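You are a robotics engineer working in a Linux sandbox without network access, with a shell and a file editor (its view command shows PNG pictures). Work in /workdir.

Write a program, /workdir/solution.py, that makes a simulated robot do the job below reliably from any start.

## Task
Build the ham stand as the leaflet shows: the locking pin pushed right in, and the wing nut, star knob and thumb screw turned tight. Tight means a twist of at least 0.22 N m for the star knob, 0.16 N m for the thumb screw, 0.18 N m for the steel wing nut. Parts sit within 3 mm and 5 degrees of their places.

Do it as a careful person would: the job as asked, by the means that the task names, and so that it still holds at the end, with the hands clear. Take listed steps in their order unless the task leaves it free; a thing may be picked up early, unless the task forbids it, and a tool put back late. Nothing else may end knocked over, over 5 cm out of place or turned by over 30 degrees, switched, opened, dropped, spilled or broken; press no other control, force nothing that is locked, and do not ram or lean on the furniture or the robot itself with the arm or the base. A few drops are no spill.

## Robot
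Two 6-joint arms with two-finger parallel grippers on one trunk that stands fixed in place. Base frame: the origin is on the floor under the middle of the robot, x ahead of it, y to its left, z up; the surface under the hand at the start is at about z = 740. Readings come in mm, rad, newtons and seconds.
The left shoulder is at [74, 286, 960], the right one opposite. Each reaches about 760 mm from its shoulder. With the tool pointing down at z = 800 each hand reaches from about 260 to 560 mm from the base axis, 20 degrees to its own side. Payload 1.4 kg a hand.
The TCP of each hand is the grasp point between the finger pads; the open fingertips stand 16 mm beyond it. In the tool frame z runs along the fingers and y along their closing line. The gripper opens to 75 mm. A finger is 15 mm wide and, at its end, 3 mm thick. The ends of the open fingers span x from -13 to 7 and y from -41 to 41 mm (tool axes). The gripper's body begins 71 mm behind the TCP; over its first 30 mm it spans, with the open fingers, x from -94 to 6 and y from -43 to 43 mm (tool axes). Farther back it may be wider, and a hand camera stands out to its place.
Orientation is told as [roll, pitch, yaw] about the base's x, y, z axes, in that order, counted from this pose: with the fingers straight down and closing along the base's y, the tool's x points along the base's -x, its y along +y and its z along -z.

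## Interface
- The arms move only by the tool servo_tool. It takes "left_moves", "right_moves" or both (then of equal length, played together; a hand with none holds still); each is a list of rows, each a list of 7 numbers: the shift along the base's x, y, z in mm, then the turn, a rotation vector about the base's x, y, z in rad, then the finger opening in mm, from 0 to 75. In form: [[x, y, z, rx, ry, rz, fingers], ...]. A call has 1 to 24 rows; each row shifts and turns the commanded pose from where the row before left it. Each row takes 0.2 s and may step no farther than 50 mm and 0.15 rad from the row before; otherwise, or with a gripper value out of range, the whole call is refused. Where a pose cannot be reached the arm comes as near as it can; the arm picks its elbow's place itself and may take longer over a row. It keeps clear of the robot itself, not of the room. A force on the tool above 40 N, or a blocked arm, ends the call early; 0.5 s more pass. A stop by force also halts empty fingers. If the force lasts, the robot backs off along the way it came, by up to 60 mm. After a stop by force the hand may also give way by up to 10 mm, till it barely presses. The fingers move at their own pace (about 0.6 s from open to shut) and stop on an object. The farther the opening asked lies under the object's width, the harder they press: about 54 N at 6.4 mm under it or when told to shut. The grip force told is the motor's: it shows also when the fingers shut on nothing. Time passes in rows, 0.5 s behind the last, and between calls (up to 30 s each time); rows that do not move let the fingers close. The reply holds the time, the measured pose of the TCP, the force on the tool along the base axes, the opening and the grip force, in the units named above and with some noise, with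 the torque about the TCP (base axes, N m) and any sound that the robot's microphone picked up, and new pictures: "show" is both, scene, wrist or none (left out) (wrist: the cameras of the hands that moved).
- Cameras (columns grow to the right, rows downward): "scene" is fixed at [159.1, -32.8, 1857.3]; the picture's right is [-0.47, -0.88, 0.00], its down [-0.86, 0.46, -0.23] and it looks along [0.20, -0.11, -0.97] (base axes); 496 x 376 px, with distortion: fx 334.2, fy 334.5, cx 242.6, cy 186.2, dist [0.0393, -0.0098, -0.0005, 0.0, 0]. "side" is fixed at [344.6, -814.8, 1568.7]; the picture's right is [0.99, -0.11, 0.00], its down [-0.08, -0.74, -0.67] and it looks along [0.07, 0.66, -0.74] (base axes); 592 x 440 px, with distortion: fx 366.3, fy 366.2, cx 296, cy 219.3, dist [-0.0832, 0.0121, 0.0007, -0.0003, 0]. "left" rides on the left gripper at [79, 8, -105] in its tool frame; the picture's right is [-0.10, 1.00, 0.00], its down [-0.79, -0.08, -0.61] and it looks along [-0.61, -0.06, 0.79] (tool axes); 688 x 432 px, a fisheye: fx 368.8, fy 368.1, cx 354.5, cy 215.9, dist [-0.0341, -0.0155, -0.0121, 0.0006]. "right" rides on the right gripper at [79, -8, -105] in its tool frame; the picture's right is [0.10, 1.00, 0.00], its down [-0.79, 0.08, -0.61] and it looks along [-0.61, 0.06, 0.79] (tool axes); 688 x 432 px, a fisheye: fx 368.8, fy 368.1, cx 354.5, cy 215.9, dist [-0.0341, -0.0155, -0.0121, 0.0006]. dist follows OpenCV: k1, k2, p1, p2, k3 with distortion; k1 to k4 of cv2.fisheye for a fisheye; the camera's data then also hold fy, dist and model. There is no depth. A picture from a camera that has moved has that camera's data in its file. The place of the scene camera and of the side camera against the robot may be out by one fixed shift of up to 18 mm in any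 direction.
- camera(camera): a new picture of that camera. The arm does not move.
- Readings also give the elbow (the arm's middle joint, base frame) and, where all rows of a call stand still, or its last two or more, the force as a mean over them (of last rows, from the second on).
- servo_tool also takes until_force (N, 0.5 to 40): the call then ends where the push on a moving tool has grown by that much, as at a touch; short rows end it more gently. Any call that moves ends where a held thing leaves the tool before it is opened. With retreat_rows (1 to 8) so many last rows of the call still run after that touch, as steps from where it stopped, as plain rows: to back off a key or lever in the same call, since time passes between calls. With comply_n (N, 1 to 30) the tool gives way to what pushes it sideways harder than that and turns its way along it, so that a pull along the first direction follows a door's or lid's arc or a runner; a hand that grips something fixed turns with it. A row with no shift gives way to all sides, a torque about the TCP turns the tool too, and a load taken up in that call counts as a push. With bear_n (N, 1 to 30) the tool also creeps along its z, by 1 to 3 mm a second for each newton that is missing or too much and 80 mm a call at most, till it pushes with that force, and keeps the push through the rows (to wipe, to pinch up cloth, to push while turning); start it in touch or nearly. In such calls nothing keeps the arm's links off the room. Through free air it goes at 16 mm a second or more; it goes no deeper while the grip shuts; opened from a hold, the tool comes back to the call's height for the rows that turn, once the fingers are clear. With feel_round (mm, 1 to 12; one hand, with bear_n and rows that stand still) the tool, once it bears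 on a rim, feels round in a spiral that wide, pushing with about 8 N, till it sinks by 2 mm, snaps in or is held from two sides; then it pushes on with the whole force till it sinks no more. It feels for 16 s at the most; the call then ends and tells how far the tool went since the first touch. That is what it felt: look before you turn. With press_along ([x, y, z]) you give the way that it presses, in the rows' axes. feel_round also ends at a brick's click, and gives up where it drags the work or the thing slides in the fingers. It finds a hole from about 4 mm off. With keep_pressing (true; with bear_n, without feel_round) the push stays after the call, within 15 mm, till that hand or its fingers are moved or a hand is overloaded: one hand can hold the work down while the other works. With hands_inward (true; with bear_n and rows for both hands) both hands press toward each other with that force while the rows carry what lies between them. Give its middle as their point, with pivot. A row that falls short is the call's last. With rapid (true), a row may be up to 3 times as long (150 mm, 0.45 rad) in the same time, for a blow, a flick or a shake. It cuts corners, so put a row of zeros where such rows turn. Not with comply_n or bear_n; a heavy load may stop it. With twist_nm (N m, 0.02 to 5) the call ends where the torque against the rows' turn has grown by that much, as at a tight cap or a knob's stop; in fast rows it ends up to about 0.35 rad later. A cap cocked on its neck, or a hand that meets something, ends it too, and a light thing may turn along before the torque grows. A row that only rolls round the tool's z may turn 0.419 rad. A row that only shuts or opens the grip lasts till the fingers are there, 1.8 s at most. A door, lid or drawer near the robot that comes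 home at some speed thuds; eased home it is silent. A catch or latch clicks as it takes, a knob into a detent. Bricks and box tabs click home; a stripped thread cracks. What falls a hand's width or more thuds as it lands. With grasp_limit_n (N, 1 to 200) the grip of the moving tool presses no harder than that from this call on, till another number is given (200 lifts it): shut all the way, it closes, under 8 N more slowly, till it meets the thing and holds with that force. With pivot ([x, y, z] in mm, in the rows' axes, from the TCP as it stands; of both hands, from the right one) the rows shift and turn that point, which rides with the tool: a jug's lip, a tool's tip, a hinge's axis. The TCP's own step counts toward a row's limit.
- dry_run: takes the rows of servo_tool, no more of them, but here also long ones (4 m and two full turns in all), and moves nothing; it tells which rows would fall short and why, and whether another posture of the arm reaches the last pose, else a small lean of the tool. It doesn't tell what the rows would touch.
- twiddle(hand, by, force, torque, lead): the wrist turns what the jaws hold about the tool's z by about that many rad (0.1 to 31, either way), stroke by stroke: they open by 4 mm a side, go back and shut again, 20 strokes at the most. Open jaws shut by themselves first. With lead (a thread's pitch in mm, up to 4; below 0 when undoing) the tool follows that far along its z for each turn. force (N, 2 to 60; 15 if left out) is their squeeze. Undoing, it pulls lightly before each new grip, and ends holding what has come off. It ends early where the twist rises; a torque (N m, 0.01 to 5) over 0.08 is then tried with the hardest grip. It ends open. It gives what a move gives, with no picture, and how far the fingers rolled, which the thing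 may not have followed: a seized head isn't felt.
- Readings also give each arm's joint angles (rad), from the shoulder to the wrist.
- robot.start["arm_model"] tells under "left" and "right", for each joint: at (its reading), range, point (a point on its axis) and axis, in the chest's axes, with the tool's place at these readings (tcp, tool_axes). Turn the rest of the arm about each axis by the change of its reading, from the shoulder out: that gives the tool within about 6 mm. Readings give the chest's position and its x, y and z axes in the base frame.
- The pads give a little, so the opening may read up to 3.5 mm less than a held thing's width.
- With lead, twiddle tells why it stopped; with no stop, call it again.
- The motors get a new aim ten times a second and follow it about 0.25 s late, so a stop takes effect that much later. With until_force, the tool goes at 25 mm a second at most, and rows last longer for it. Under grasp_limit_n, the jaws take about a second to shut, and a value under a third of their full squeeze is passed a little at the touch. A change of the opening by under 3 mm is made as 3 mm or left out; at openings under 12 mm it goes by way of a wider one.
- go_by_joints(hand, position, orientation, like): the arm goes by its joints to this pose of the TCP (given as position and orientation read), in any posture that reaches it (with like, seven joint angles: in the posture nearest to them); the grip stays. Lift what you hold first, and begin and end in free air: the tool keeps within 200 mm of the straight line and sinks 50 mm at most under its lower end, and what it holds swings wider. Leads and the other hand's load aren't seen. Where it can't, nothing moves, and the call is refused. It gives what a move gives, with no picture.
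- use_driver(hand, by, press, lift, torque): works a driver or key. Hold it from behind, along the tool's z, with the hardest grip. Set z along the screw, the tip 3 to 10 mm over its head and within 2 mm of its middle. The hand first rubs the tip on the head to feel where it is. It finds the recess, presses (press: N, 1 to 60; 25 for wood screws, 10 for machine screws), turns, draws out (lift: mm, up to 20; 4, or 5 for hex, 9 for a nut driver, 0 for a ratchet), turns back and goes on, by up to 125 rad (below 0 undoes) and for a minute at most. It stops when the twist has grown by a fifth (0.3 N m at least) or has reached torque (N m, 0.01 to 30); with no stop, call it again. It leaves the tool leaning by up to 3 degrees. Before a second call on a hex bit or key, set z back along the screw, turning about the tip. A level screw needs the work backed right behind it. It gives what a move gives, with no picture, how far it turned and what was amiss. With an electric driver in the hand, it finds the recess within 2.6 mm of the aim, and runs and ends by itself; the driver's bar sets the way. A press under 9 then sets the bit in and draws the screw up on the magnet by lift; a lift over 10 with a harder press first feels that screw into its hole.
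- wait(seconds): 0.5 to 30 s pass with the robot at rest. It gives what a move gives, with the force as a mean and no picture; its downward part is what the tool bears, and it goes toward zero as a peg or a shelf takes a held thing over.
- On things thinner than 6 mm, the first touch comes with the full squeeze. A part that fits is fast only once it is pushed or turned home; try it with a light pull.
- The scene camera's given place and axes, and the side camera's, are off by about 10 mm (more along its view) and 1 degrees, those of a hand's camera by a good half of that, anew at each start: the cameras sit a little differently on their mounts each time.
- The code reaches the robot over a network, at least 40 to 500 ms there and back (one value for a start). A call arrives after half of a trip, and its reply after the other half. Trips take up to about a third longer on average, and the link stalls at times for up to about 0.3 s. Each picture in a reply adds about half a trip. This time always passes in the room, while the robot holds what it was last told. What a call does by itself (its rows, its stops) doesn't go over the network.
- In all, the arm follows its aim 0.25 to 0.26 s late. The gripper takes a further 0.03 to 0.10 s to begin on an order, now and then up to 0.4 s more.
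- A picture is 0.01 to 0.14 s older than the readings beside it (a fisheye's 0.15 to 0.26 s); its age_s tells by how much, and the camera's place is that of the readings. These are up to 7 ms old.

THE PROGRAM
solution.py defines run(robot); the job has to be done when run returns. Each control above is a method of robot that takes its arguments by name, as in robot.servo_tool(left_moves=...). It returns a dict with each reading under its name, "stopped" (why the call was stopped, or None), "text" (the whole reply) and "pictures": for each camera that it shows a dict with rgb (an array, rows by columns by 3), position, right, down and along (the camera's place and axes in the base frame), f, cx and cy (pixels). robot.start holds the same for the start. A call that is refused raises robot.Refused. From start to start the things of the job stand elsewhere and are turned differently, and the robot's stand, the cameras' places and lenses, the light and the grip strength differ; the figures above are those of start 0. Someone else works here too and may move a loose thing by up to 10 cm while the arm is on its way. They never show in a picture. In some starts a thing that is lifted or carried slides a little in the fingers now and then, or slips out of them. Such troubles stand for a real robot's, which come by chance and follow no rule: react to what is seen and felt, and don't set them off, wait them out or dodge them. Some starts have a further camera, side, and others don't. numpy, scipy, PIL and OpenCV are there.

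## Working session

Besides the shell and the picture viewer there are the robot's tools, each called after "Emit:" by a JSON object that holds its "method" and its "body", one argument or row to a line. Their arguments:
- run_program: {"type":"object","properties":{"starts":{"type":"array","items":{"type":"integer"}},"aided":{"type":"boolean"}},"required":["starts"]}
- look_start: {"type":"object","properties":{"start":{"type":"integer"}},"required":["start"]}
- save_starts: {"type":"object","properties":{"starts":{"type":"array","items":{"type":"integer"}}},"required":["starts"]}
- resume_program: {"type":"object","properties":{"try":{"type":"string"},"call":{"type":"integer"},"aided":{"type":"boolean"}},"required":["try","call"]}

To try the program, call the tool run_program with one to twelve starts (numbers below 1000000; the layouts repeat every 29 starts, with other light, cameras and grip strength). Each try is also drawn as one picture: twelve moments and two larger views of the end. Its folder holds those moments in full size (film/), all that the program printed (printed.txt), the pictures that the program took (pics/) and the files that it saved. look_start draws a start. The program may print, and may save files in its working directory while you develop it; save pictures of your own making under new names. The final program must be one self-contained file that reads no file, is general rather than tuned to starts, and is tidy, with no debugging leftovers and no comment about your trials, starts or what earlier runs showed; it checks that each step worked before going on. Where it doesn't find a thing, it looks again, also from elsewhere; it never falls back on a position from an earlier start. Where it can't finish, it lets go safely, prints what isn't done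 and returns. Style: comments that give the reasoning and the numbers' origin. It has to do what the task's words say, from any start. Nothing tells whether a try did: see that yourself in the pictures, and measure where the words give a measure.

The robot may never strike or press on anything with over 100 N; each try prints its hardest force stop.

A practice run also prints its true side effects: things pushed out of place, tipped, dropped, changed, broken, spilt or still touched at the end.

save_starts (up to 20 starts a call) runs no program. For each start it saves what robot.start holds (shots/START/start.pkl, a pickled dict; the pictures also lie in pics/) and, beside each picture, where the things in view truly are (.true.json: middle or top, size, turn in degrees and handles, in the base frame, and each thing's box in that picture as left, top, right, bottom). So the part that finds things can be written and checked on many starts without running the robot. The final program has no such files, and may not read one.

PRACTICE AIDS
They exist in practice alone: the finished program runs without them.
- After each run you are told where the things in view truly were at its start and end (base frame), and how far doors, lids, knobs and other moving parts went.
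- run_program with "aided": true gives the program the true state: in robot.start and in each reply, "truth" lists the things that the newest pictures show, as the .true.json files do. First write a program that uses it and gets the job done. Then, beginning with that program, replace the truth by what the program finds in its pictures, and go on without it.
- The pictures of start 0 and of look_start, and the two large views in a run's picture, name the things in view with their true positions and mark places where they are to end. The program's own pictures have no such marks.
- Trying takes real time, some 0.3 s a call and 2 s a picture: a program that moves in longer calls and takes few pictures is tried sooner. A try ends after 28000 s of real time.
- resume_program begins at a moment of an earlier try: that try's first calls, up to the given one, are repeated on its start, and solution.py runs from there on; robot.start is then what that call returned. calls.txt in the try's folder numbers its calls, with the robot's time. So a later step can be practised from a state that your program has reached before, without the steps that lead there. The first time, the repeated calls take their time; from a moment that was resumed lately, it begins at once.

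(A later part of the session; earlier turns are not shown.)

```bash
cd /workdir; cat src/l_job.py src/k_threads.py; cat dev/q1.py dev/q4.py
```

```text
# ------------------------------------------------------------------ the job

# In the leaflet's order.
STEPS = [(Fitting, Joint(REST, BOARD, (-150, 0, 24), 18, 6, tip=(82, 0, 0))),
         (Screwing, Joint(NUT, BOARD, (-68, 0, 27), 15, 6.5, thread=6, tight=0.18, astray=2.8)),
         (Fitting, Joint(POST, BOARD, (150, 0, 24), 40, 15, astray=7, taper=(0.5, 6))),
         (Pinning, Joint(PIN, BOARD, (150, -34.8, 44.5), 60.3, 12, -Y, tip=(0, 60.3, 0), leave=37)),
         (Fitting, Joint(ARM, POST, (0, 0, 150), 19.5, 15, hover=45)),
         (Screwing, Joint(KNOB, POST, (0, 0, 170), 15, 9, thread=7.5, tight=0.22)),
         (Fitting, Joint(RING, ARM, (-80, 0, 20), 18, 15, tip=(0, 0, -18))),
         (Screwing, Joint(SCREW, RING, (0, 0, 48), 38, 9, thread=7.5, tight=0.16))]


class Job:
    TRIES = 10           # attempts at one step
    PATIENCE = 4 * 3600  # s after which no step is tried again; the job takes about an hour

    def __init__(self, robot):
        self.bench = Bench(robot)
        self.finder = Finder(self.bench)
        self.hands, self.done = Hands(self.finder), 0
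        self.steps = {joint.kind: way(self.hands, joint) for way, joint in STEPS}

    def clear(self):
        """Empties both hands, without dropping anything, and takes them away."""
        for arm in sorted(self.bench.arms, key=lambda arm: bool(arm.held)):
            if arm.held:
                self.steps[arm.held.kind].withdraw(arm)
                self.hands.put_away(arm)
            elif arm.order == 0 and arm.opening > 0.5 and arm.grip:
                self.hands.let_go(arm)
            self.finder.park(arm)

    def persist(self, action):
        """Tries an action till it works. Whatever went wrong may also have moved the stand or lifted the ring out."""
        for attempt in range(self.TRIES):
            try:
                if attempt:
                    self.clear()
                    if not self.bench.things[BOARD].lost:
                        self.finder.locate(self.bench.things[BOARD])
                    if STEPS[self.done % len(STEPS)][1].host is RING:
                        self.steps[RING].attempt()
                return action()
            except Exception as error:  # a trouble, a refused call or a sum that fails: each calls for a fresh look
                troubled(error)
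                print(f"A step has failed: {error}.")
            if max(arm.clock for arm in self.bench.arms) > self.PATIENCE:
                raise Trouble("the time is up")
        raise Trouble(f"{self.TRIES} attempts in a row have failed")

    def prepare(self):
        """Brings near what would be hard to reach behind the stand by the time it is needed."""
        def effort(thing):
            holds, costs = self.hands.planner.pickings(thing)
            return min((row.min() + 10 * holds[0].skew for row in costs.values()), default=np.inf)

        steps = list(self.steps.values())
        for index, step in enumerate(steps):
            if not step.thing.lost:
                with contextlib.ExitStack() as stand:
                    for earlier in steps[:index]:
                        stand.enter_context(earlier.thing.suppose(earlier.host, earlier.joint.seat))
                    later = effort(step.thing)
                note('prepare', step.thing.kind.name, round(later, 1))
                if later > 3 and later > effort(step.thing) + 1.5:
                    self.hands.bring_near(step.thing)

    def survey(self):
        self.persist(lambda: self.finder.survey(self.finder.calibrate()))
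        self.persist(self.prepare)

    def build(self):
        for step in list(self.steps.values())[self.done:]:
            mark(step, 'begin')
            self.persist(step.attempt)
            self.done += 1
        self.persist(self.steps[RING].attempt)  # it only stands in its hole, and the screw's strokes have pulled at it

    def leave(self):
        for _ in range(3):
                return self.clear()


def run(robot):
    job = Job(robot)
    try:
        job.survey()
        job.build()
    except Trouble as trouble:
        undone = [joint.kind.name for _, joint in STEPS[job.done:]] or [RING.name]
        print(f"Giving up: {trouble}. Not in place: {', '.join(undone)}.")
    finally:
        job.leave()


# ------------------------------------------------------------------ threads

class Screwing(Fitting):
    """Turns a part down its thread, stroke by stroke. Its angle counts from its host's x; it falls as the part tightens."""

    LENGTH = 6 * 2 * np.pi  # from where a thread takes to its seat; measured, and the same for all three

    def __init__(self, hands, joint):
        super().__init__(hands, joint)
        self.start, self.turned, self.tight = 0.0, 0.0, False
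        self.snag = -1.0    # how far it had turned when it last resisted
        self.idle = [0.06]  # N m that the reading shows while the thread runs free

    def angle(self):
        return heading((inv(self.host.pose) @ self.thing.pose)[:3, 0])

    def after(self, turn):
        """The part's pose after so much more of a turn."""
        return self.place(self.joint.thread * max(1 - (self.turned + turn) / self.LENGTH, 0), yawed(self.angle() - turn))

    def release(self):
        super().release()
        self.start, self.turned, self.tight, self.snag = self.angle(), 0.0, False, -1.0

    def guesses(self):
        half = np.pi / len(self.joint.kind.same)
        return [self.after(0) @ yawed(turn) for turn in np.arange(-half, half - 0.1, 15 * DEG)]

    def stands(self):
        return super().stands() if self.turned < 2 * np.pi else self.inspect() or True  # a turn on, it can't fall off

    def home(self):
        return self.offset()[0] < 1.5  # a turn is 1 to 1.25 mm

    def check(self):
        """The count of turns tells that it is tight on its seat and not jammed on its way; else the pictures must."""
        return self.tight and (self.turned > self.LENGTH - 1 or super().check())

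    def options(self, arm, depth):
        """Grips on the part's widest level, from above or aside, as (worth, run, arm, grasp); run is how far each can turn it.

        Worth more are the hand of the last stroke, upright fingers, and a paddle's faces rather than
        its edges, off which the pads slide at 0.4 to 0.6 N m.
        """
        planner, level = self.hands.planner, self.joint.kind.pinches[0][0][2]
        holds = [grasp for grasp in grasps(self.joint.kind)
                 if grasp.depth == depth and grasp.tool[2, 2] < 0.01 and abs(apply(grasp.tool, depth * Z)[2] - level) < 1]
        runs = np.full(len(holds), -np.inf)
        for turn in np.arange(0, np.clip(self.LENGTH + 0.7 - self.turned, 0.7, 3.3), 0.1):
            going = (runs > turn - 0.15) | (turn == 0)
            runs[planner.table(arm, self.thing, holds, [self.after(turn)], 0 * Z, going)[0] < 3] = turn
        return [(run - 0.5 * grasp.tool[2, 2] - cost - 0.15 * (grasp.width > 10) + 0.4 * (arm is self.arm), run, arm, grasp)
                for grasp, run, cost in zip(holds, runs, planner.wear(self.thing, arm, holds)) if run > 0.15]

    def twist(self):
        """By how many N m the part resists more than a free thread does."""
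        arm = self.arm
        torque = arm.torque + np.cross(arm.pose[:3, 3] - self.thing.pose[:3, 3], arm.force) / 1000
        return torque @ self.out - np.median(self.idle)

    def grip(self):
        """Takes hold for the longest stroke and gives its length; nearer the fingertips only where room is short."""
        options = []
        for depth, arm in itertools.product((5, 9, 12), self.bench.arms):
            if depth == 5 or max((option[1] for option in options), default=0) < 5 / depth:
                options += self.options(arm, depth)
        if not options:
            raise Trouble(f"no hand can turn the {self.joint.kind.name}")
        _, run, self.arm, grasp = max(options, key=lambda option: option[0])
        self.hands.close_on(self.arm, self.thing, grasp, looks=1)
        self.hands.planner.tried.pop()  # only grips that have failed are shunned
        self.turned += wrap(self.start - self.turned - self.angle())
        note('stroke', self.arm.name, round(run / DEG), 'lean', round(np.arccos(-grasp.tool[2, 2]) / DEG), 'op', self.arm.opening, round(self.turned / 2 / np.pi, 2), np.round(self.offset(), 1), end='')
        return run

    def stroke(self):
        """Turns the part as far as one grip goes, or until it is tight."""
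        run = self.grip()
        arm, grip, asked, got = self.arm, inv(self.after(0)) @ self.arm.pose, 0.0, 0.0
        # The grip as it has come out must leave room to draw back, too.
        turns = np.arange(0.15, run, 0.05)
        run = turns[arm.solve(np.array([self.after(turn) @ grip @ BACK for turn in turns]))[1] < 0.01].min(initial=run)
        while asked < run - 0.02 and not self.tight:
            # On its seat the twist grows by 0.7 to 1.4 N m a rad, so the steps there are short.
            past = self.turned - self.snag
            step = 0.04 if past < 0.1 else 0.12 if past < 0.5 else max(self.LENGTH - 0.8 - self.turned, 0.12)
            turns = np.linspace(asked, min(asked + step, run), int(min(step, run) / 0.09) + 3)[1:]
            path, asked = arm.through([self.after(turn - got) @ grip for turn in turns]), turns[-1]
            stopped = arm.follow(path, free=False, twist_nm=0.3)
            turn = 1.5 + wrap(-heading((inv(self.after(0)) @ arm.pose @ inv(grip))[:3, 0]) - 1.5)
            self.thing.put(self.host, self.after(turn), [0.05, 0.05, 0.1, 0.002, 0.002, 0.08])
            self.turned, got = self.turned + turn, got + turn
            if stopped or self.twist() > 0.1:
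                self.snag = self.turned
            elif step > 0.5:
                self.idle.append(self.twist() + np.median(self.idle))
            note(f' {self.twist():.2f}', end='')
            if not arm.grip.holds(arm.opening):
                raise Trouble(f"the pads have slid off the {self.joint.kind.name}")
            # Two readings in a row must pass the mark by three times their noise.
            if self.twist() > self.joint.tight + 0.11:
                arm.clasp(0)
                self.tight = self.twist() > self.joint.tight + 0.1
            if stopped or len(path) < len(turns):
                break
        note('', arm.opening, 'TIGHT' * bool(self.tight))
        self.hands.let_go(arm)
        self.host.jolt()

    def finish(self):
        """Turns till it is tight. Before the count of turns is full, three different grips in a row must find it so."""
        self.helper, firm = None, 0
        for _ in range(120):
            self.tight = False
            self.stroke()
            firm = firm + 1 if self.tight else 0
            if firm >= (1 if self.turned > self.LENGTH - 1 else 3) or self.turned > 1.5 * self.LENGTH:
                break
            if self.tight:
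                self.hands.planner.tried.append((self.thing, self.arm, self.arm.grip))
# dead ends rebuilt from true poses
from env import *
import env
from p1 import scene
def seat(J,n):
    for s in list(J.steps.values())[:n]: s.thing.parent,s.thing.local=s.host,s.joint.seat
    J.done=n
def lay(J,kind,way,x,y,yaw):
    w=shifted(way,-apply(way,kind.model.middle)*(1,1,0));t=J.bench.things[kind];t.lay(yawed(yaw*DEG,(x,y,0))@w,3,.1);t.touched=True;return t
def board(J,x,y,yaw):
    b=J.bench.things[BOARD];old=b.pose.copy();b.lay(yawed(yaw*DEG,(x,y,740)),1,.01);return b.pose@inv(old)
def case(n):
    if n==203:
        J=scene(0);seat(J,7);board(J,494,-150,-87);t=J.bench.things[SCREW]

    if n==205: J=scene(205%29);seat(J,1);board(J,385,-56,-94);t=lay(J,NUT,NUT.rests[1],286,-109,145)
    if n==207: J=scene(207%29);seat(J,7);board(J,509,-70,-90);t=lay(J,SCREW,SCREW.falls[0],612,-86,34)
    if n==210:
        J=scene(210%29);seat(J,4);board(J,479,-80,97);t=J.bench.things[PIN];t.local=shifted(t.local,-33*Y)
    return J,t
if __name__=='__main__':
  for n in (203,205,207,210):
    J,t=case(n);B=J.bench;P=J.hands.planner
    print(n,'board',B.things[BOARD].middle.round(),round(heading(B.things[BOARD].pose[:3,0])/DEG),'leaflet',B.things[LEAFLET].pose[:3,3].round(),'thing',t.middle.round(),apply(inv(B.things[BOARD].pose),t.middle).round())
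    if n==210:
        s=J.steps[PIN]
        for arm in B.arms:
            tools=np.array([s.place(0,np.eye(4))@p.tool for p in pokes()]);room=arm.solve(np.array([tools,tools@BACK,shifted(tools,s.out*48)]))[1]
            print(arm.name,len(tools),'reach',(room>.04).sum(1),(room.min(0)>.04).sum(),'free',(P.table(arm,t,pokes(),[s.place(0,np.eye(4))],s.out*48)<np.inf).sum())
            ok=room.min(0)>.04;q=arm.solve(tools[ok])[0];q2=arm.solve(shifted(tools[ok],s.out*48))[0];q3=arm.solve(tools[ok]@BACK)[0]
            for o in (B.things[POST],B.things[LEAFLET],B.things[BOARD],B.things[RING]) if ok.any() else ():
                ig=[x for x in B.things.values() if x is not o]+[B.other(arm)]
                print('  ',o.kind.name,[B.clearance(arm,x,0,ig).round().astype(int).tolist() for x in (q,q2,q3)])
        continue
    for skew in (0,12,24,36):
        holds=grasps(t.kind,skew*DEG) if skew else grasps(t.kind);tools=np.array([t.pose@g.tool for g in holds]);ok=over_table(holds,t.pose)
        for arm in B.arms:
            room=arm.solve(np.array([tools,tools@BACK,shifted(tools,LIFT)]))[1].min(0)
            print(' ',skew,arm.name,len(holds),'over',ok.sum(),'reach',((room>.04)&ok).sum(),'free',[(P.table(arm,t,holds,[t.pose],LIFT,give=g)<np.inf).sum() for g in (0,2.5,6)])
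    for k in range(3):
        t0=time.time()
        try: P.choose(t,{a:c.min(0) for a,c in J.steps[t.kind].tables().items()})
        except Trouble as e: print(e)
        print(round(time.time()-t0),'s')
from q1 import *
from multiprocessing import Pool
AX=Rotation.random(6000,0).as_matrix();AX=AX[AX[:,2,2]<-0.35]
def touch(J,t):
    B=J.bench;P=J.hands.planner;sk=apply(t.pose,t.kind.skin);pts=sk[B.rng.integers(len(sk),size=len(AX))];pts[:,2]=np.maximum(pts[:,2],745)
    T=np.tile(np.eye(4),(len(AX),1,1));T[:,:3,:3]=AX;T[:,:3,3]=pts-AX@(2,0,16)
    return [(P.costs(a,t,T,np.zeros((len(T),2)),20*Z)<np.inf).sum() for a in B.arms]
def pick(J,t):
    P=J.hands.planner
    for skew in (0,24):
        h=grasps(t.kind,skew*DEG) if skew else grasps(t.kind)
        if min(P.table(a,t,h,[t.pose],LIFT,give=2.5).min() for a in J.bench.arms)<np.inf: return True
    return False
def one(k):
    J=scene(k);seat(J,7);B=J.bench;rng=np.random.default_rng(k);out=[];b=B.things[BOARD];t=B.things[SCREW]
    while len(out)<8:
        p=apply(b.pose,(rng.normal(60,110),rng.normal(0,110),0));way=SCREW.falls[rng.integers(2)]
        on=(abs(apply(inv(b.pose),p)[:2])<(190,70)).all()
        lay(J,SCREW,shifted(way,24.2*Z*on),p[0],p[1],rng.uniform(0,360));sk=apply(t.pose,SCREW.skin)
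        if B.top.distance(sk).max()>0 or min(o.model.distance(apply(inv(o.pose),sk)).min() for o in B.others(SCREW))<0: continue
        ok=pick(J,t);out.append(('on' if on else 'far' if p[0]>b.middle[0] else 'near',ok,ok or sum(touch(J,t))>2,int(p[0]),int(p[1])))
    return k,out
if __name__=='__main__':
    J,t=case(207);t0=time.time();print('207',touch(J,t),time.time()-t0)
    from collections import Counter
    C=Counter()
    with Pool(2) as p:
        for k,out in p.imap(one,range(0,29,2)):
            C.update(o[:3] for o in out);print(k,[(o[0],int(o[2]),*o[3:]) for o in out if not o[1]],flush=True)
    print(sorted(C.items()))
```

```bash
cd /workdir; cat src/g_search.py
```

```text
# ------------------------------------------------------------------ finding things

def ramp(values, low, high):
    return ((values - low) / (high - low)).clip(0, 1)


class Shot:
    """A picture with the state of the arm that took it, kept for searching."""

    def __init__(self, arm, view):
        self.arm, self.view, self.state = arm, view, (arm.motors, arm.slack)
        hand = inv(arm.camera.local)
        self.screens = [(arm.model, hand, 1.5), (PALM, hand, 1.5)]
        self.clear = ~(self.cover(*self.screens[0][:2]) | self.cover(*self.screens[1][:2]))
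        self.camera = arm.camera.pose

    @contextlib.contextmanager
    def revisit(self):
        """Thinks of the arm as it stood for this picture."""
        arm = self.arm
        now, (arm.motors, arm.slack) = (arm.motors, arm.slack), self.state
        arm.shake()
        yield
        arm.motors, arm.slack = now
        arm.shake()

    def cover(self, model, seen):
        """The pixels that a model covers, with a rim of 3 px."""
        mask = np.zeros(self.view.rgb.shape[:2], np.uint8)
        for solid in model.solids:
            ends = solid.points[[edge[:2] for edge in solid.edges]]
            points = apply(seen, np.linspace(ends[:, 0], ends[:, 1], 9).reshape(-1, 3))
            points = points[points[:, 2] > 5]
            if len(points):
                cv2.fillConvexPoly(mask, cv2.convexHull(self.view.project(points).astype(np.int32)), 1)
        return cv2.dilate(mask, np.ones((7, 7), np.uint8)) > 0

    def at(self, image, points):
        """Values of an image at a grid of points of the room, and whether each is in view."""
        pixels = self.view.project(apply(inv(self.camera), points))
        return sample(image, pixels), self.view.inside(pixels) & (sample(self.clear.astype(np.uint8), pixels) > 0)

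    def colours(self, green):
        """How wooden, steely and dark each pixel is against the table's green.

        Red over green exceeds the table's by 0.15 on steel and 0.45 on wood;
        green over blue by 0.4 on wood; the knob is a third as bright.
        """
        light, red, yellow = np.moveaxis(self.view.channels - green, 2, 0)
        wood = ramp(red, 0.15, 0.3) * ramp(yellow, 0.05, 0.2)
        dark = ramp(-light, 0.6, 0.95) * (1 - wood)
        return {"wood": wood, "dark": dark, "steel": ramp(red, 0.04, 0.11) * (1 - wood) * (1 - dark)}


def level_grid(low, high, cell, height):
    x, y = np.meshgrid(np.arange(low[0], high[0], cell), np.arange(low[1], high[1], cell), indexing="ij")
    return np.dstack([x, y, np.full(x.shape, height)])


class Finder:
    """Searches the table for things by colour and shape, and confirms them by their edges."""

    # Inward swing, reach, pitch and inward turn of the hand for a round of pictures. Together
    # they show each spot of the table at least twice; 1000 mm up the hand passes over everything.
    ROUND = [(60, 300, 0, -70), (45, 250, 10, -35), (25, 380, 10, 10), (-15, 350, 10, 105),
             (0, 300, 10, -20), (-15, 350, 0, -70)]

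    def __init__(self, bench):
        self.bench, self.green = bench, {}

    def station(self, arm, swing, reach, pitch, turn, height=1000):
        yaw = -arm.side * swing * DEG
        place = (60 + reach * np.cos(yaw), 300 * arm.side + reach * np.sin(yaw), height)
        return arm.solve(tool_pose(place, yaw, pitch * DEG) @ yawed(arm.side * turn * DEG))[0]

    def park(self, arm):
        """Folds an arm away at its side, as far out as the wall allows."""
        goals = np.array([self.station(arm, swing, 220, 10, 0, 1020) for swing in (-22, -12, 0, 10)])
        goal = goals[self.bench.clearance(arm, goals, OPEN, self.bench.arms).clip(max=12).argmax()]
        if abs(arm.joints - goal).max() > 0.1:
            self.bench.travel(arm, goal)

    def round(self):
        shots = []
        for arm in self.bench.arms:
            self.park(self.bench.other(arm))
            for station in self.ROUND:
                with contextlib.suppress(Trouble):
                    self.bench.travel(arm, self.station(arm, *station), 0, 15)  # shut fingers hide the least
                    shots.append(Shot(arm, arm.look()))
        return shots

    def calibrate(self):
        """Finds the board and learns the arms' errors from it; gives the pictures."""
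        bench, shots = self.bench, self.round()
        self.find_table(shots)
        self.find_board(shots)
        for arm in bench.arms[::-1]:
            self.park(bench.other(arm))
            for _ in range(5):
                with contextlib.suppress(Trouble):
                    bench.travel(arm, self.telling_view(arm))
                    view = arm.look()
                    bench.observe(arm, view, bench.things[BOARD])
                    shots.append(Shot(arm, view))
        for shot in shots:
            with shot.revisit():
                shot.camera = shot.arm.camera.pose
        self.find_table(shots)
        return shots

    def survey(self, shots):
        self.find_leaflet(shots)
        for kind in (HOLDER, ARM, POST, PIN, RING, REST, KNOB, NUT, SCREW):
            if not self.find(kind, shots) and kind is POST:  # it is too tall to go lower without knowing where
                raise Trouble("the upright is not found")
        self.bench.floor = FLOOR

    def find_table(self, shots):
        """The table's colour in each camera, and where that colour ends."""
        grid = level_grid((100, -900), (1100, 900), 8, TABLE)
        votes = np.zeros(grid.shape[:2])
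        for arm in self.bench.arms:
            seen = [(shot, *shot.at(shot.view.channels, grid)) for shot in shots if shot.arm is arm]
            # Nothing else there has so little red in it as the table.
            middle = (abs(grid[..., :2] - (450, 0)) < (250, 450)).all(axis=-1)
            colours = np.vstack([values[ok & middle] for _, values, ok in seen])
            self.green[arm] = np.median(colours[colours[:, 1] < np.percentile(colours[:, 1], 60)], axis=0)
            for shot, values, ok in seen:
                votes += ok * np.where(abs(values - self.green[arm])[..., 1:].max(axis=-1) < 0.07, 1, -1)
        # Narrow bits of green elsewhere are worn away; the 16 mm that this takes off the top are given back, less 6.
        patches = cv2.connectedComponents(cv2.erode((votes > 0).astype(np.uint8), np.ones((5, 5), np.uint8)))[1]
        sizes = np.bincount(patches[patches > 0])  # board and leaflet may cut the green in two
        cells = grid[sizes[patches] > 0.1 * sizes.max()]
        middle, size, angle = cv2.minAreaRect(np.float32(cells[:, :2]))
        corners = cv2.boxPoints((middle, (size[0] + 20, size[1] + 20), angle))
        self.bench.top = Solid([(*corner, z) for corner in corners for z in (0, 2000)])

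    def find_leaflet(self, shots):
        """It stands on a patch of table that no picture shows, facing the robot; green shows before and beside it."""
        grid, board = level_grid((100, -900), (1100, 900), 8, TABLE), self.bench.things[BOARD]
        free = np.zeros(grid.shape[:2])
        for shot in shots:
            values, ok = shot.at(shot.view.channels, grid)
            free = np.maximum(free, ok & (abs(values - self.green[shot.arm])[..., 1:].max(axis=-1) < 0.07))
        free[BOARD.model.distance(apply(inv(board.pose), grid + 10 * Z)) < 8] = 0.5
        found = []
        for yaw in np.arange(-135, -45, 2) * DEG:
            x, y, _ = np.moveaxis(apply(yawed(-yaw), level_grid((-320, -320), (321, 321), 8, 0)), -1, 0)
            inside = (abs(x) < 206) & (y > 4) & (y < 190)
            before, beside = (abs(x) < 210) & (abs(y + 12) < 10), (abs(abs(x) - 225) < 12) & (abs(y - 40) < 50)
            kernel = sum(sign * part / part.sum() for sign, part in ((-2, inside), (1, before), (1, beside)))
            scores = cv2.filter2D(free, -1, kernel)
            found.append((scores.max(), yawed(yaw, grid.reshape(-1, 3)[scores.argmax()])))
        score, where = max(found, key=lambda entry: entry[0])
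        if score > 1:  # of 2
            # Its edges place it within 8 mm. As it is only kept clear of, it is taken to stand that much nearer.
            where = self.weigh(LEAFLET, where, shots, [10, 10, 1.5, 0.005, 0.005, 0.06])[1]
            self.bench.add(LEAFLET).lay(where @ pose(-8 * Y), 8, 0.03)

    def find_board(self, shots):
        bench = self.bench
        guess = self.candidates(BOARD, self.paint(BOARD, shots))[0][1]
        shots = sorted(shots, key=lambda shot: -self.share(shot, BOARD, guess))
        # Before they are calibrated, the cameras are up to 20 mm and some degrees off.
        ends = [self.weigh(BOARD, guess @ turn, shots, [10, 10, 8, 0.03, 0.03, 0.04]) for turn in BOARD.alike]
        board = bench.add(BOARD)
        bench.table.blur([15, 15, 0, 0, 0, 0.04], guess)
        board.lay(max(ends, key=lambda end: end[0])[1], 0.1, 0.0005)
        count = 0
        for shot in shots:
            if self.share(shot, BOARD, board.pose) > 0.3:
                with shot.revisit():
                    count += bench.observe(shot.arm, shot.view, board, 0.5, shot.screens)
        if count < 3:
            raise Trouble("the board is not found")

    def telling_view(self, arm):
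        """Link angles that show the board and at which the arm's pose is least sure."""
        bench, board = self.bench, self.bench.things[BOARD]
        joints = bench.rng.uniform([-0.4, -0.8, 0.7, -0.6, 0.6, -1.8], [1.1, 1.0, 2.4, 1.4, 2.5, 1.8], (3000, 6))
        tools = forward(arm.side, joints)[0]
        seen = apply(inv(tools @ arm.camera.local), board.middle[None])[:, 0]
        # The middle of the picture's free half lies 16 degrees above its centre.
        good = (unit(seen) @ (0, -0.28, 0.96) > 0.95) & (seen[:, 2] < 480) & (tools[:, 0, 3] < 520)
        joints = joints[good & (arm.solve(tools)[1] > 0.08)][:60]
        joints = joints[bench.clearance(arm, joints, arm.opening) > 20]
        if not len(joints):
            raise Trouble("no view of the board")
        doubts = []
        for angles in joints:
            slopes = arm.features(angles, np.sign(arm.joints - angles))[:, :-6]
            doubt = slopes @ bench.belief.covariance[arm.slot, arm.slot][:-6, :-6] @ slopes.T
            lever = np.diag([1, 1, 1, 150, 150, 150]) @ jacobian(arm.side, angles)
            doubts.append(np.trace(lever @ doubt @ lever.T))
        return joints[np.argmax(doubts)]

    def viewpoints(self, arm, points, used=(), rise=55 * DEG, ignore=(), others=(None,)):
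        """(cost, link angles) of the best place for a camera to see some points from, if there is one.

        It is near, about rise above level, far in angle from the camera places already used,
        and clear of the other arm at each of some link angles and openings.
        """
        bench, rng, count, middle = self.bench, self.bench.rng, 9000, np.mean(points, axis=0)
        high, around = rng.normal(rise, 0.3, count).clip(0.1, 1.5), rng.uniform(0, 2 * np.pi, count)
        ways = np.column_stack([np.cos(high) * np.cos(around), np.cos(high) * np.sin(around), np.sin(high)])
        least = 130 + 1.2 * np.linalg.norm(points - middle, axis=1).max()
        distance = least + rng.exponential(60, count)
        right = unit(np.cross(ways, rng.normal(size=(count, 3))))
        cameras = np.tile(np.eye(4), (count, 1, 1))
        # The part of the picture that the fingers leave free lies 17 degrees above its centre.
        cameras[:, :3, :3] = np.stack([right, np.cross(right, ways), -ways], axis=-1) @ rot(-17 * DEG * X)
        cameras[:, :3, 3] = middle + ways * distance[:, None]
        joints, reach = arm.solve(cameras @ inv(arm.camera.local))
        costs = (distance - least) / 60 + 2 * abs(high - rise) + 0.05 / reach.clip(0.01)
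        costs += 0.3 * abs(joints - arm.joints).max(axis=1)
        for place in used:
            costs += 4 * (ways @ unit(place - middle)).clip(0) ** 4
        order = [k for k in np.argsort(costs) if reach[k] > 0.08]
        other = bench.other(arm)
        screens = [(thing.model, thing.pose) for thing in bench.things.values() if thing not in ignore]
        screens.append((hand_body(round(other.opening)), other.pose))
        links, best = LINK_SHARES @ forward(other.side, other.joints)[1], (np.inf, None)
        while order and costs[order[0]] < best[0]:
            free, order = np.array(order[:200]), order[200:]
            for posture in others:
                free = free[bench.clearance(arm, joints[free], 0, others=posture) > 22] if len(free) else free
            for k in free[costs[free] < best[0]]:
                eye = cameras[k, :3, 3]
                hidden = np.any([model.hides(apply(inv(where), eye), apply(inv(where), points))
                                 for model, where in screens], axis=0)
                behind = (cdist(np.linspace(eye, middle, 12), links) < LINK_RADII).any()
                best = min(best, (costs[k] + 8 * max(hidden.mean(), behind), joints[k]), key=lambda entry: entry[0])
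        return best

    def close_looks(self, points, count, ignore=(), rise=50 * DEG, before=()):
        """Pictures of some points from near by, each from another side than those before."""
        bench, shots = self.bench, []
        for _ in range(count + 2):
            used = [shot.camera[:3, 3] for shot in (*before, *shots)]
            options = [(*self.viewpoints(arm, points, used, rise, ignore), arm) for arm in bench.arms if not arm.held]
            _, joints, arm = min(options, key=lambda option: option[0])
            with contextlib.suppress(Trouble):
                if joints is not None:
                    self.park(bench.other(arm))
                    bench.travel(arm, joints, 0)
                    view = arm.look()
                    bench.scan(arm, view, ())
                    shots.append(Shot(arm, view))
            if len(shots) == count:
                break
        return shots

    def locate(self, thing):
        """Makes sure of where a loose thing lies: it looks where the thing was, then round there, then all over the table."""
        was, wrong, floor = thing.middle, [], self.bench.floor
        if not thing.lost and self.confirm(thing):
            return
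        for near in [was[2] > TABLE, False] * 2:  # a thing that has never been seen has no place to look at
            # Till the thing is found the hands keep above its full height.
            for arm in self.bench.arms:
                self.park(arm)
            self.bench.floor = max(floor, TABLE + min(2 * thing.model.radius, 190))
            try:
                shots = self.close_looks(was + box(both(80), both(80), (0,)), 3, (thing,), 65 * DEG) if near else self.round()
            finally:
                self.bench.floor = floor
            for _ in range(2):
                if self.find(thing.kind, shots, was[:2] + [[-220], [220]] if near else None, wrong):
                    if self.confirm(thing):
                        return
                    wrong.append(thing.middle)
        raise Trouble(f"the {thing.kind.name} is not found")

    def confirm(self, thing):
        """Close looks tell whether a thing is about where it is believed to be, and how it lies there."""
        kind = thing.kind
        shots = self.close_looks(apply(thing.pose, kind.skin), 2, (thing,))
        reach = kind.model.radius + 20
        if not self.find(kind, shots, thing.middle[:2] + [[-reach], [reach]], believed=[thing.pose]):
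            return False
        if kind is POST:  # its cross hole shows only from low down
            foot = kind.skin[kind.skin[:, 2] < 40]
            shots += self.close_looks(apply(thing.pose, foot), 1, (thing,), 20 * DEG)
        evidence, count = np.zeros(len(kind.alike)), 0
        for shot in shots:
            with shot.revisit():
                count += self.bench.observe(shot.arm, shot.view, thing)
                evidence += [self.bench.fit(shot.arm, shot.view, thing, turn=turn).evidence for turn in kind.alike]
        note('confirm', kind.name, count, len(shots), evidence.round(1))
        if evidence.argmax():
            thing.lay(thing.pose @ kind.alike[evidence.argmax()], 2, 2 / kind.model.radius)
        return count >= min(len(shots), 2)

    def share(self, shot, kind, where):
        return shot.at(shot.view.channels, apply(where, kind.skin)[None])[1].mean()

    def best_shots(self, kind, where, shots, count=3):
        middle = apply(where, kind.model.middle)
        return sorted(shots, key=lambda shot: -self.share(shot, kind, where) / norm(shot.camera[:3, 3] - middle))[:count]

    def paint(self, kind, shots):
        """For each picture, where it has a thing's colour, and where that counts: what a known thing explains says nothing."""
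        images = {}
        for shot in shots:
            colours = shot.colours(self.green[shot.arm])
            known = np.zeros(shot.clear.shape, np.float32)
            for other in self.bench.others(kind):
                covered = shot.cover(other.model, inv(shot.camera) @ other.pose)
                known = np.maximum(known, covered * (colours["wood"] if other.kind.colour == "wood" else 1))
            images[shot] = np.dstack([colours[kind.colour], 1 - known]).astype(np.float32)
        return images

    def read(self, shot, image, grid):
        """A painted picture's colour at some points, and how far it counts: not where they are seen against floor or wall."""
        (values, ok), eye = shot.at(image, grid), shot.camera[:3, 3]
        behind = eye + (grid - eye) * (TABLE - eye[2]) / (grid[..., 2:] - eye[2]).clip(max=-1)
        return values[..., 0], values[..., 1] * (ok & (self.bench.top.distance(behind) < 0))

    def ways(self, kind):
        """How a thing may lie on the table, and how on the board. Once it has been touched it may have fallen anyhow."""
        if kind not in self.bench.things or not self.bench.things[kind].touched:
            return kind.rests + kind.perches, []
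        return kind.rests + kind.perches + kind.falls, [shifted(way, 24 * Z) for way in kind.rests + kind.falls if kind.small]

    def over_board(self, points):
        return (abs(apply(inv(self.bench.things[BOARD].pose), points)[..., :2]) < (200, 80)).all(axis=-1)

    def candidates(self, kind, images, area=None):
        """Poses at which the thing's colour fills its cross-sections and ends at their rims, best first."""
        bounds = np.percentile(self.bench.top.points[:, :2], (0, 100), axis=0)
        low, high = bounds if area is None else np.clip(area, *bounds)
        cell = float(np.clip(kind.model.radius / 18, 2.5, 8))
        pad = int((kind.model.radius + 30) / cell)
        yaws = np.linspace(0, 2 * np.pi, int(np.clip(kind.model.radius / 2, 24, 72)), endpoint=False)
        rng, found, (ways, raised) = np.random.default_rng(0), [], self.ways(kind)
        for index, rest in enumerate(ways + raised[:1]):
            rest = shifted(rest, -apply(rest, kind.model.middle) * (1, 1, 0))
            levels = []
            for height in np.percentile(apply(rest, kind.skin)[:, 2], [15, 50, 85]) - 1:
                grid, total, weight = level_grid(low, high, cell, height), 0.02, 0.3
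                for shot, image in images.items():
                    colour, trust = self.read(shot, image, grid)
                    trust *= 300 ** 2 / ((grid - shot.camera[:3, 3]) ** 2).sum(axis=-1)
                    total, weight = total + trust * colour, weight + trust
                local = level_grid((-pad * cell,) * 2, (pad * cell,) * 2, cell, height)
                inside = kind.model.gap(apply(inv(rest), local)) < 1.5
                away = cv2.distanceTransform((~inside).astype(np.uint8), cv2.DIST_L2, 3) * cell
                rim = (away > cell) & (away < 8 + 2 * cell)
                levels.append((np.pad((total / weight) ** 1.5, 2 * pad, constant_values=0.2).astype(np.float32),
                               [rng.permutation(local[part])[:70] for part in (inside, rim)]))
            # Only spots with much of the colour about them are worth all the turns.
            size = 2 * int(0.4 * kind.model.radius / cell) + 3
            dense = cv2.blur(sum(level for level, _ in levels), (size, size))[2 * pad:-2 * pad, 2 * pad:-2 * pad]
            dense -= 0.7 * cv2.blur(dense, (3 * size, 3 * size))
            if index == len(ways):
                dense -= 9 * ~self.over_board(grid)
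            i, j = np.unravel_index(np.argsort(-dense, axis=None)[:2500], dense.shape)
            scores = np.zeros((len(yaws), len(i)))
            for score, yaw in zip(scores, yaws):
                for level, parts in levels:
                    for sign, points in zip((1, -1), parts):
                        steps = np.round(apply(yawed(yaw), points)[:, :2] / cell).astype(int) + 2 * pad
                        cells = (i * level.shape[1] + j)[:, None] + steps @ (level.shape[1], 1)
                        score += sign * level.ravel()[cells].mean(axis=1) / len(levels)
            for _ in range(5):
                k, n = np.unravel_index(scores.argmax(), scores.shape)
                found.append((scores[k, n], yawed(yaws[k], grid[i[n], j[n]] * (1, 1, 0)) @ rest))
                near = np.hypot(i - i[n], j - j[n]) * cell < 0.3 * kind.model.radius + 8
                scores[np.outer(self.twins(kind, rest, yaws, yaws[k]) | kind.small, near)] = -1
        return sorted(found, key=lambda entry: -entry[0])

    def overlaps(self, kind, poses, shot, image, cell, reach):
        """How well the outlines of some poses cover the thing's colour in a picture (0 to 1), for each shift on the table.

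        Gives also the share of each pose that the picture shows.
        """
        eye, middle, points = shot.camera[:3, 3], apply(poses[0], kind.model.middle), apply(poses, kind.cloud)
        shown = np.ones(points.shape[:2], bool)
        for other in self.bench.others(kind):
            back = inv(other.pose)
            shown[shown] = ~other.model.hides(apply(back, eye), apply(back, points[shown]))
        # Outline and colour are both cast onto the level through the thing's middle.
        flat = eye + (points - eye) * (middle[2] - eye[2]) / (points[..., 2:] - eye[2]).clip(max=-20)
        cells = ((flat - middle)[..., :2] / cell).round().astype(int).clip(-60, 60)
        half = abs(cells).max() + 6
        size = (half + reach + 0.5) * cell
        colour, trust = self.read(shot, image, level_grid(middle[:2] - size + cell / 2, middle[:2] + size, cell, middle[2]))
        # Steel differs from the table only where it mirrors the room above, and not the table itself.
        rays, normals = unit(points - eye), kind.normals @ np.swapaxes(poses[:, :3, :3], 1, 2)
        facing = (rays * normals).sum(axis=-1)
        bright = (facing < 0) & (rays[..., 2] > 2 * facing * normals[..., 2]) | (kind.colour != "steel")

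        def draw(some):
            masks = np.zeros((len(poses), 2 * half + 1, 2 * half + 1), np.float32)
            masks[(np.nonzero(some)[0], *(cells[some] + half).T)] = 1
            return np.array([cv2.morphologyEx(mask, cv2.MORPH_CLOSE, np.ones((3, 3))) for mask in masks])
        masks, halos = draw(shown & bright), np.array([cv2.dilate(mask, np.ones((13, 13))) - mask for mask in draw(shown)])
        common, own, stray = (np.tensordot(shapes, sliding_window_view(layer, shapes.shape[1:]), ((1, 2), (2, 3)))
                              for shapes, layer in ((masks, trust * colour), (masks, trust), (halos, trust * colour)))
        return common / (own + stray + 5), shown.mean(axis=1) * own[:, reach, reach] / (masks.sum(axis=(1, 2)) + 1)

    def silhouettes(self, kind, guess, images):
        """Poses near a guess whose outlines match the pictures, best first."""
        cell, found = kind.model.radius / 14, []
        reach, slip = int(6 + 8 / cell), 2 * round(4 / cell) + 1  # the cameras' places disagree by up to 4 mm
        yaws, shots = np.arange(0, 360, 10) * DEG, self.best_shots(kind, guess, images, 4)
        ways, raised = self.ways(kind)
        for rest in raised if raised and self.over_board(apply(guess, kind.model.middle)) else ways:
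            rest = shifted(rest, -apply(rest, kind.model.middle) * (1, 1, 0))
            poses = np.array([yawed(yaw, apply(guess, kind.model.middle) * (1, 1, 0)) @ rest for yaw in yaws])
            total, weight = 0, 0.2
            for shot in shots:
                maps, shares = self.overlaps(kind, poses, shot, images[shot], cell, reach)
                maps = 0.9 * maximum_filter(maps, (1, slip, slip)) + 0.1 * maps
                total, weight = total + maps * shares[:, None, None], weight + shares[:, None, None]
            scores = total / weight
            for _ in range(2):
                k, i, j = np.unravel_index(scores.argmax(), scores.shape)
                found.append((scores[k, i, j], shifted(poses[k], cell * np.array([i - reach, j - reach, 0]))))
                scores[self.twins(kind, rest, yaws, yaws[k])] = 0
        least = max(0.3, 0.75 * max(score for score, _ in found))
        return [(score, where) for score, where in found if score > least]

    def twins(self, kind, rest, yaws, yaw):
        """Which turns of a thing on the table are much the same as this one."""
        twins = [yawed(yaw) @ rest @ turn @ inv(rest) for turn in kind.same]
        return np.any([abs(wrap(yaws - heading(twin[:3, 0]))) < 0.7 for twin in twins if twin[2, 2] > 0.9], axis=0)

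    def vacant(self, kind, where):
        """Whether a pose leaves the known things their room."""
        skin = apply(where, kind.skin)
        return all((other.model.gap(apply(inv(other.pose), skin)) < -3).mean() < 0.1 for other in self.bench.others(kind))

    def weigh(self, kind, where, shots, sigma=None):
        """Fits a guess in the three best pictures; gives the evidence and the mean of the fitted poses."""
        middle = apply(where, kind.model.middle)
        size = max(kind.model.radius / 70, 1)
        root = adjoint(inv(where) @ pose(middle)) * (sigma or [3 * size, 3 * size, 1.5, 0.012, 0.012, 0.12 / size])
        fits = []
        for shot in self.best_shots(kind, where, shots):
            back = inv(shot.camera)
            screens = shot.screens + [(other.model, back @ other.pose, -0.3) for other in self.bench.others(kind)]
            fits.append(Fit(shot.view, kind.model, back @ where, root @ root.T, screens))
        weights = np.array([max(fit.evidence, 0) + 1e-3 for fit in fits])
        moved = where @ from_twist(weights @ [fit.twist for fit in fits] / weights.sum())
        turn = rotvec(moved[:3, :3] @ where[:3, :3].T)[2]
        where = shifted(turned(where, middle, turn * Z), (apply(moved, kind.model.middle) - middle) * (1, 1, 0))
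        return sum(fit.evidence for fit in fits) / max(sum(fit.count for fit in fits), 10), where

    def find(self, kind, shots, area=None, wrong=(), believed=()):
        """Looks for a thing in some pictures, except at places known to be wrong, and if it is there believes so."""
        if not shots:
            return False
        images, tried = self.paint(kind, shots), list(wrong)
        # Colour and edges together score 0.7 or more on a small thing and under 0.4 elsewhere;
        # on a big one they score over 0.3, and under 0.15 elsewhere.
        best, answer = 0.45 if kind.small else 0.2, None
        candidates = self.candidates(kind, images, area)
        for score, guess in [(max(candidates[0][0], 0.05), where) for where in believed] + candidates:
            place = apply(guess, kind.model.middle)
            if kind.small and (best > 0.65 or len(tried) > len(wrong) + 8):
                break
            if score < 0.05 or any(norm((place - other)[:2]) < 12 for other in tried):
                continue
            if kind.small:  # cross-sections tell where it is, but not how it lies
                tried.append(place)
                guesses = self.silhouettes(kind, guess, images)
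            else:
                guesses = [(score, guess)] * bool(score > 0.5 * candidates[0][0])
            for (score, guess), turn in itertools.product(guesses, kind.alike):
                evidence, where = self.weigh(kind, guess @ turn, shots)
                if evidence + score > best and self.vacant(kind, where):
                    best, answer = evidence + score, where
        if answer is not None:
            self.bench.add(kind).lay(answer, 3, min(4 / kind.model.radius, 0.15))
        return answer is not None
```

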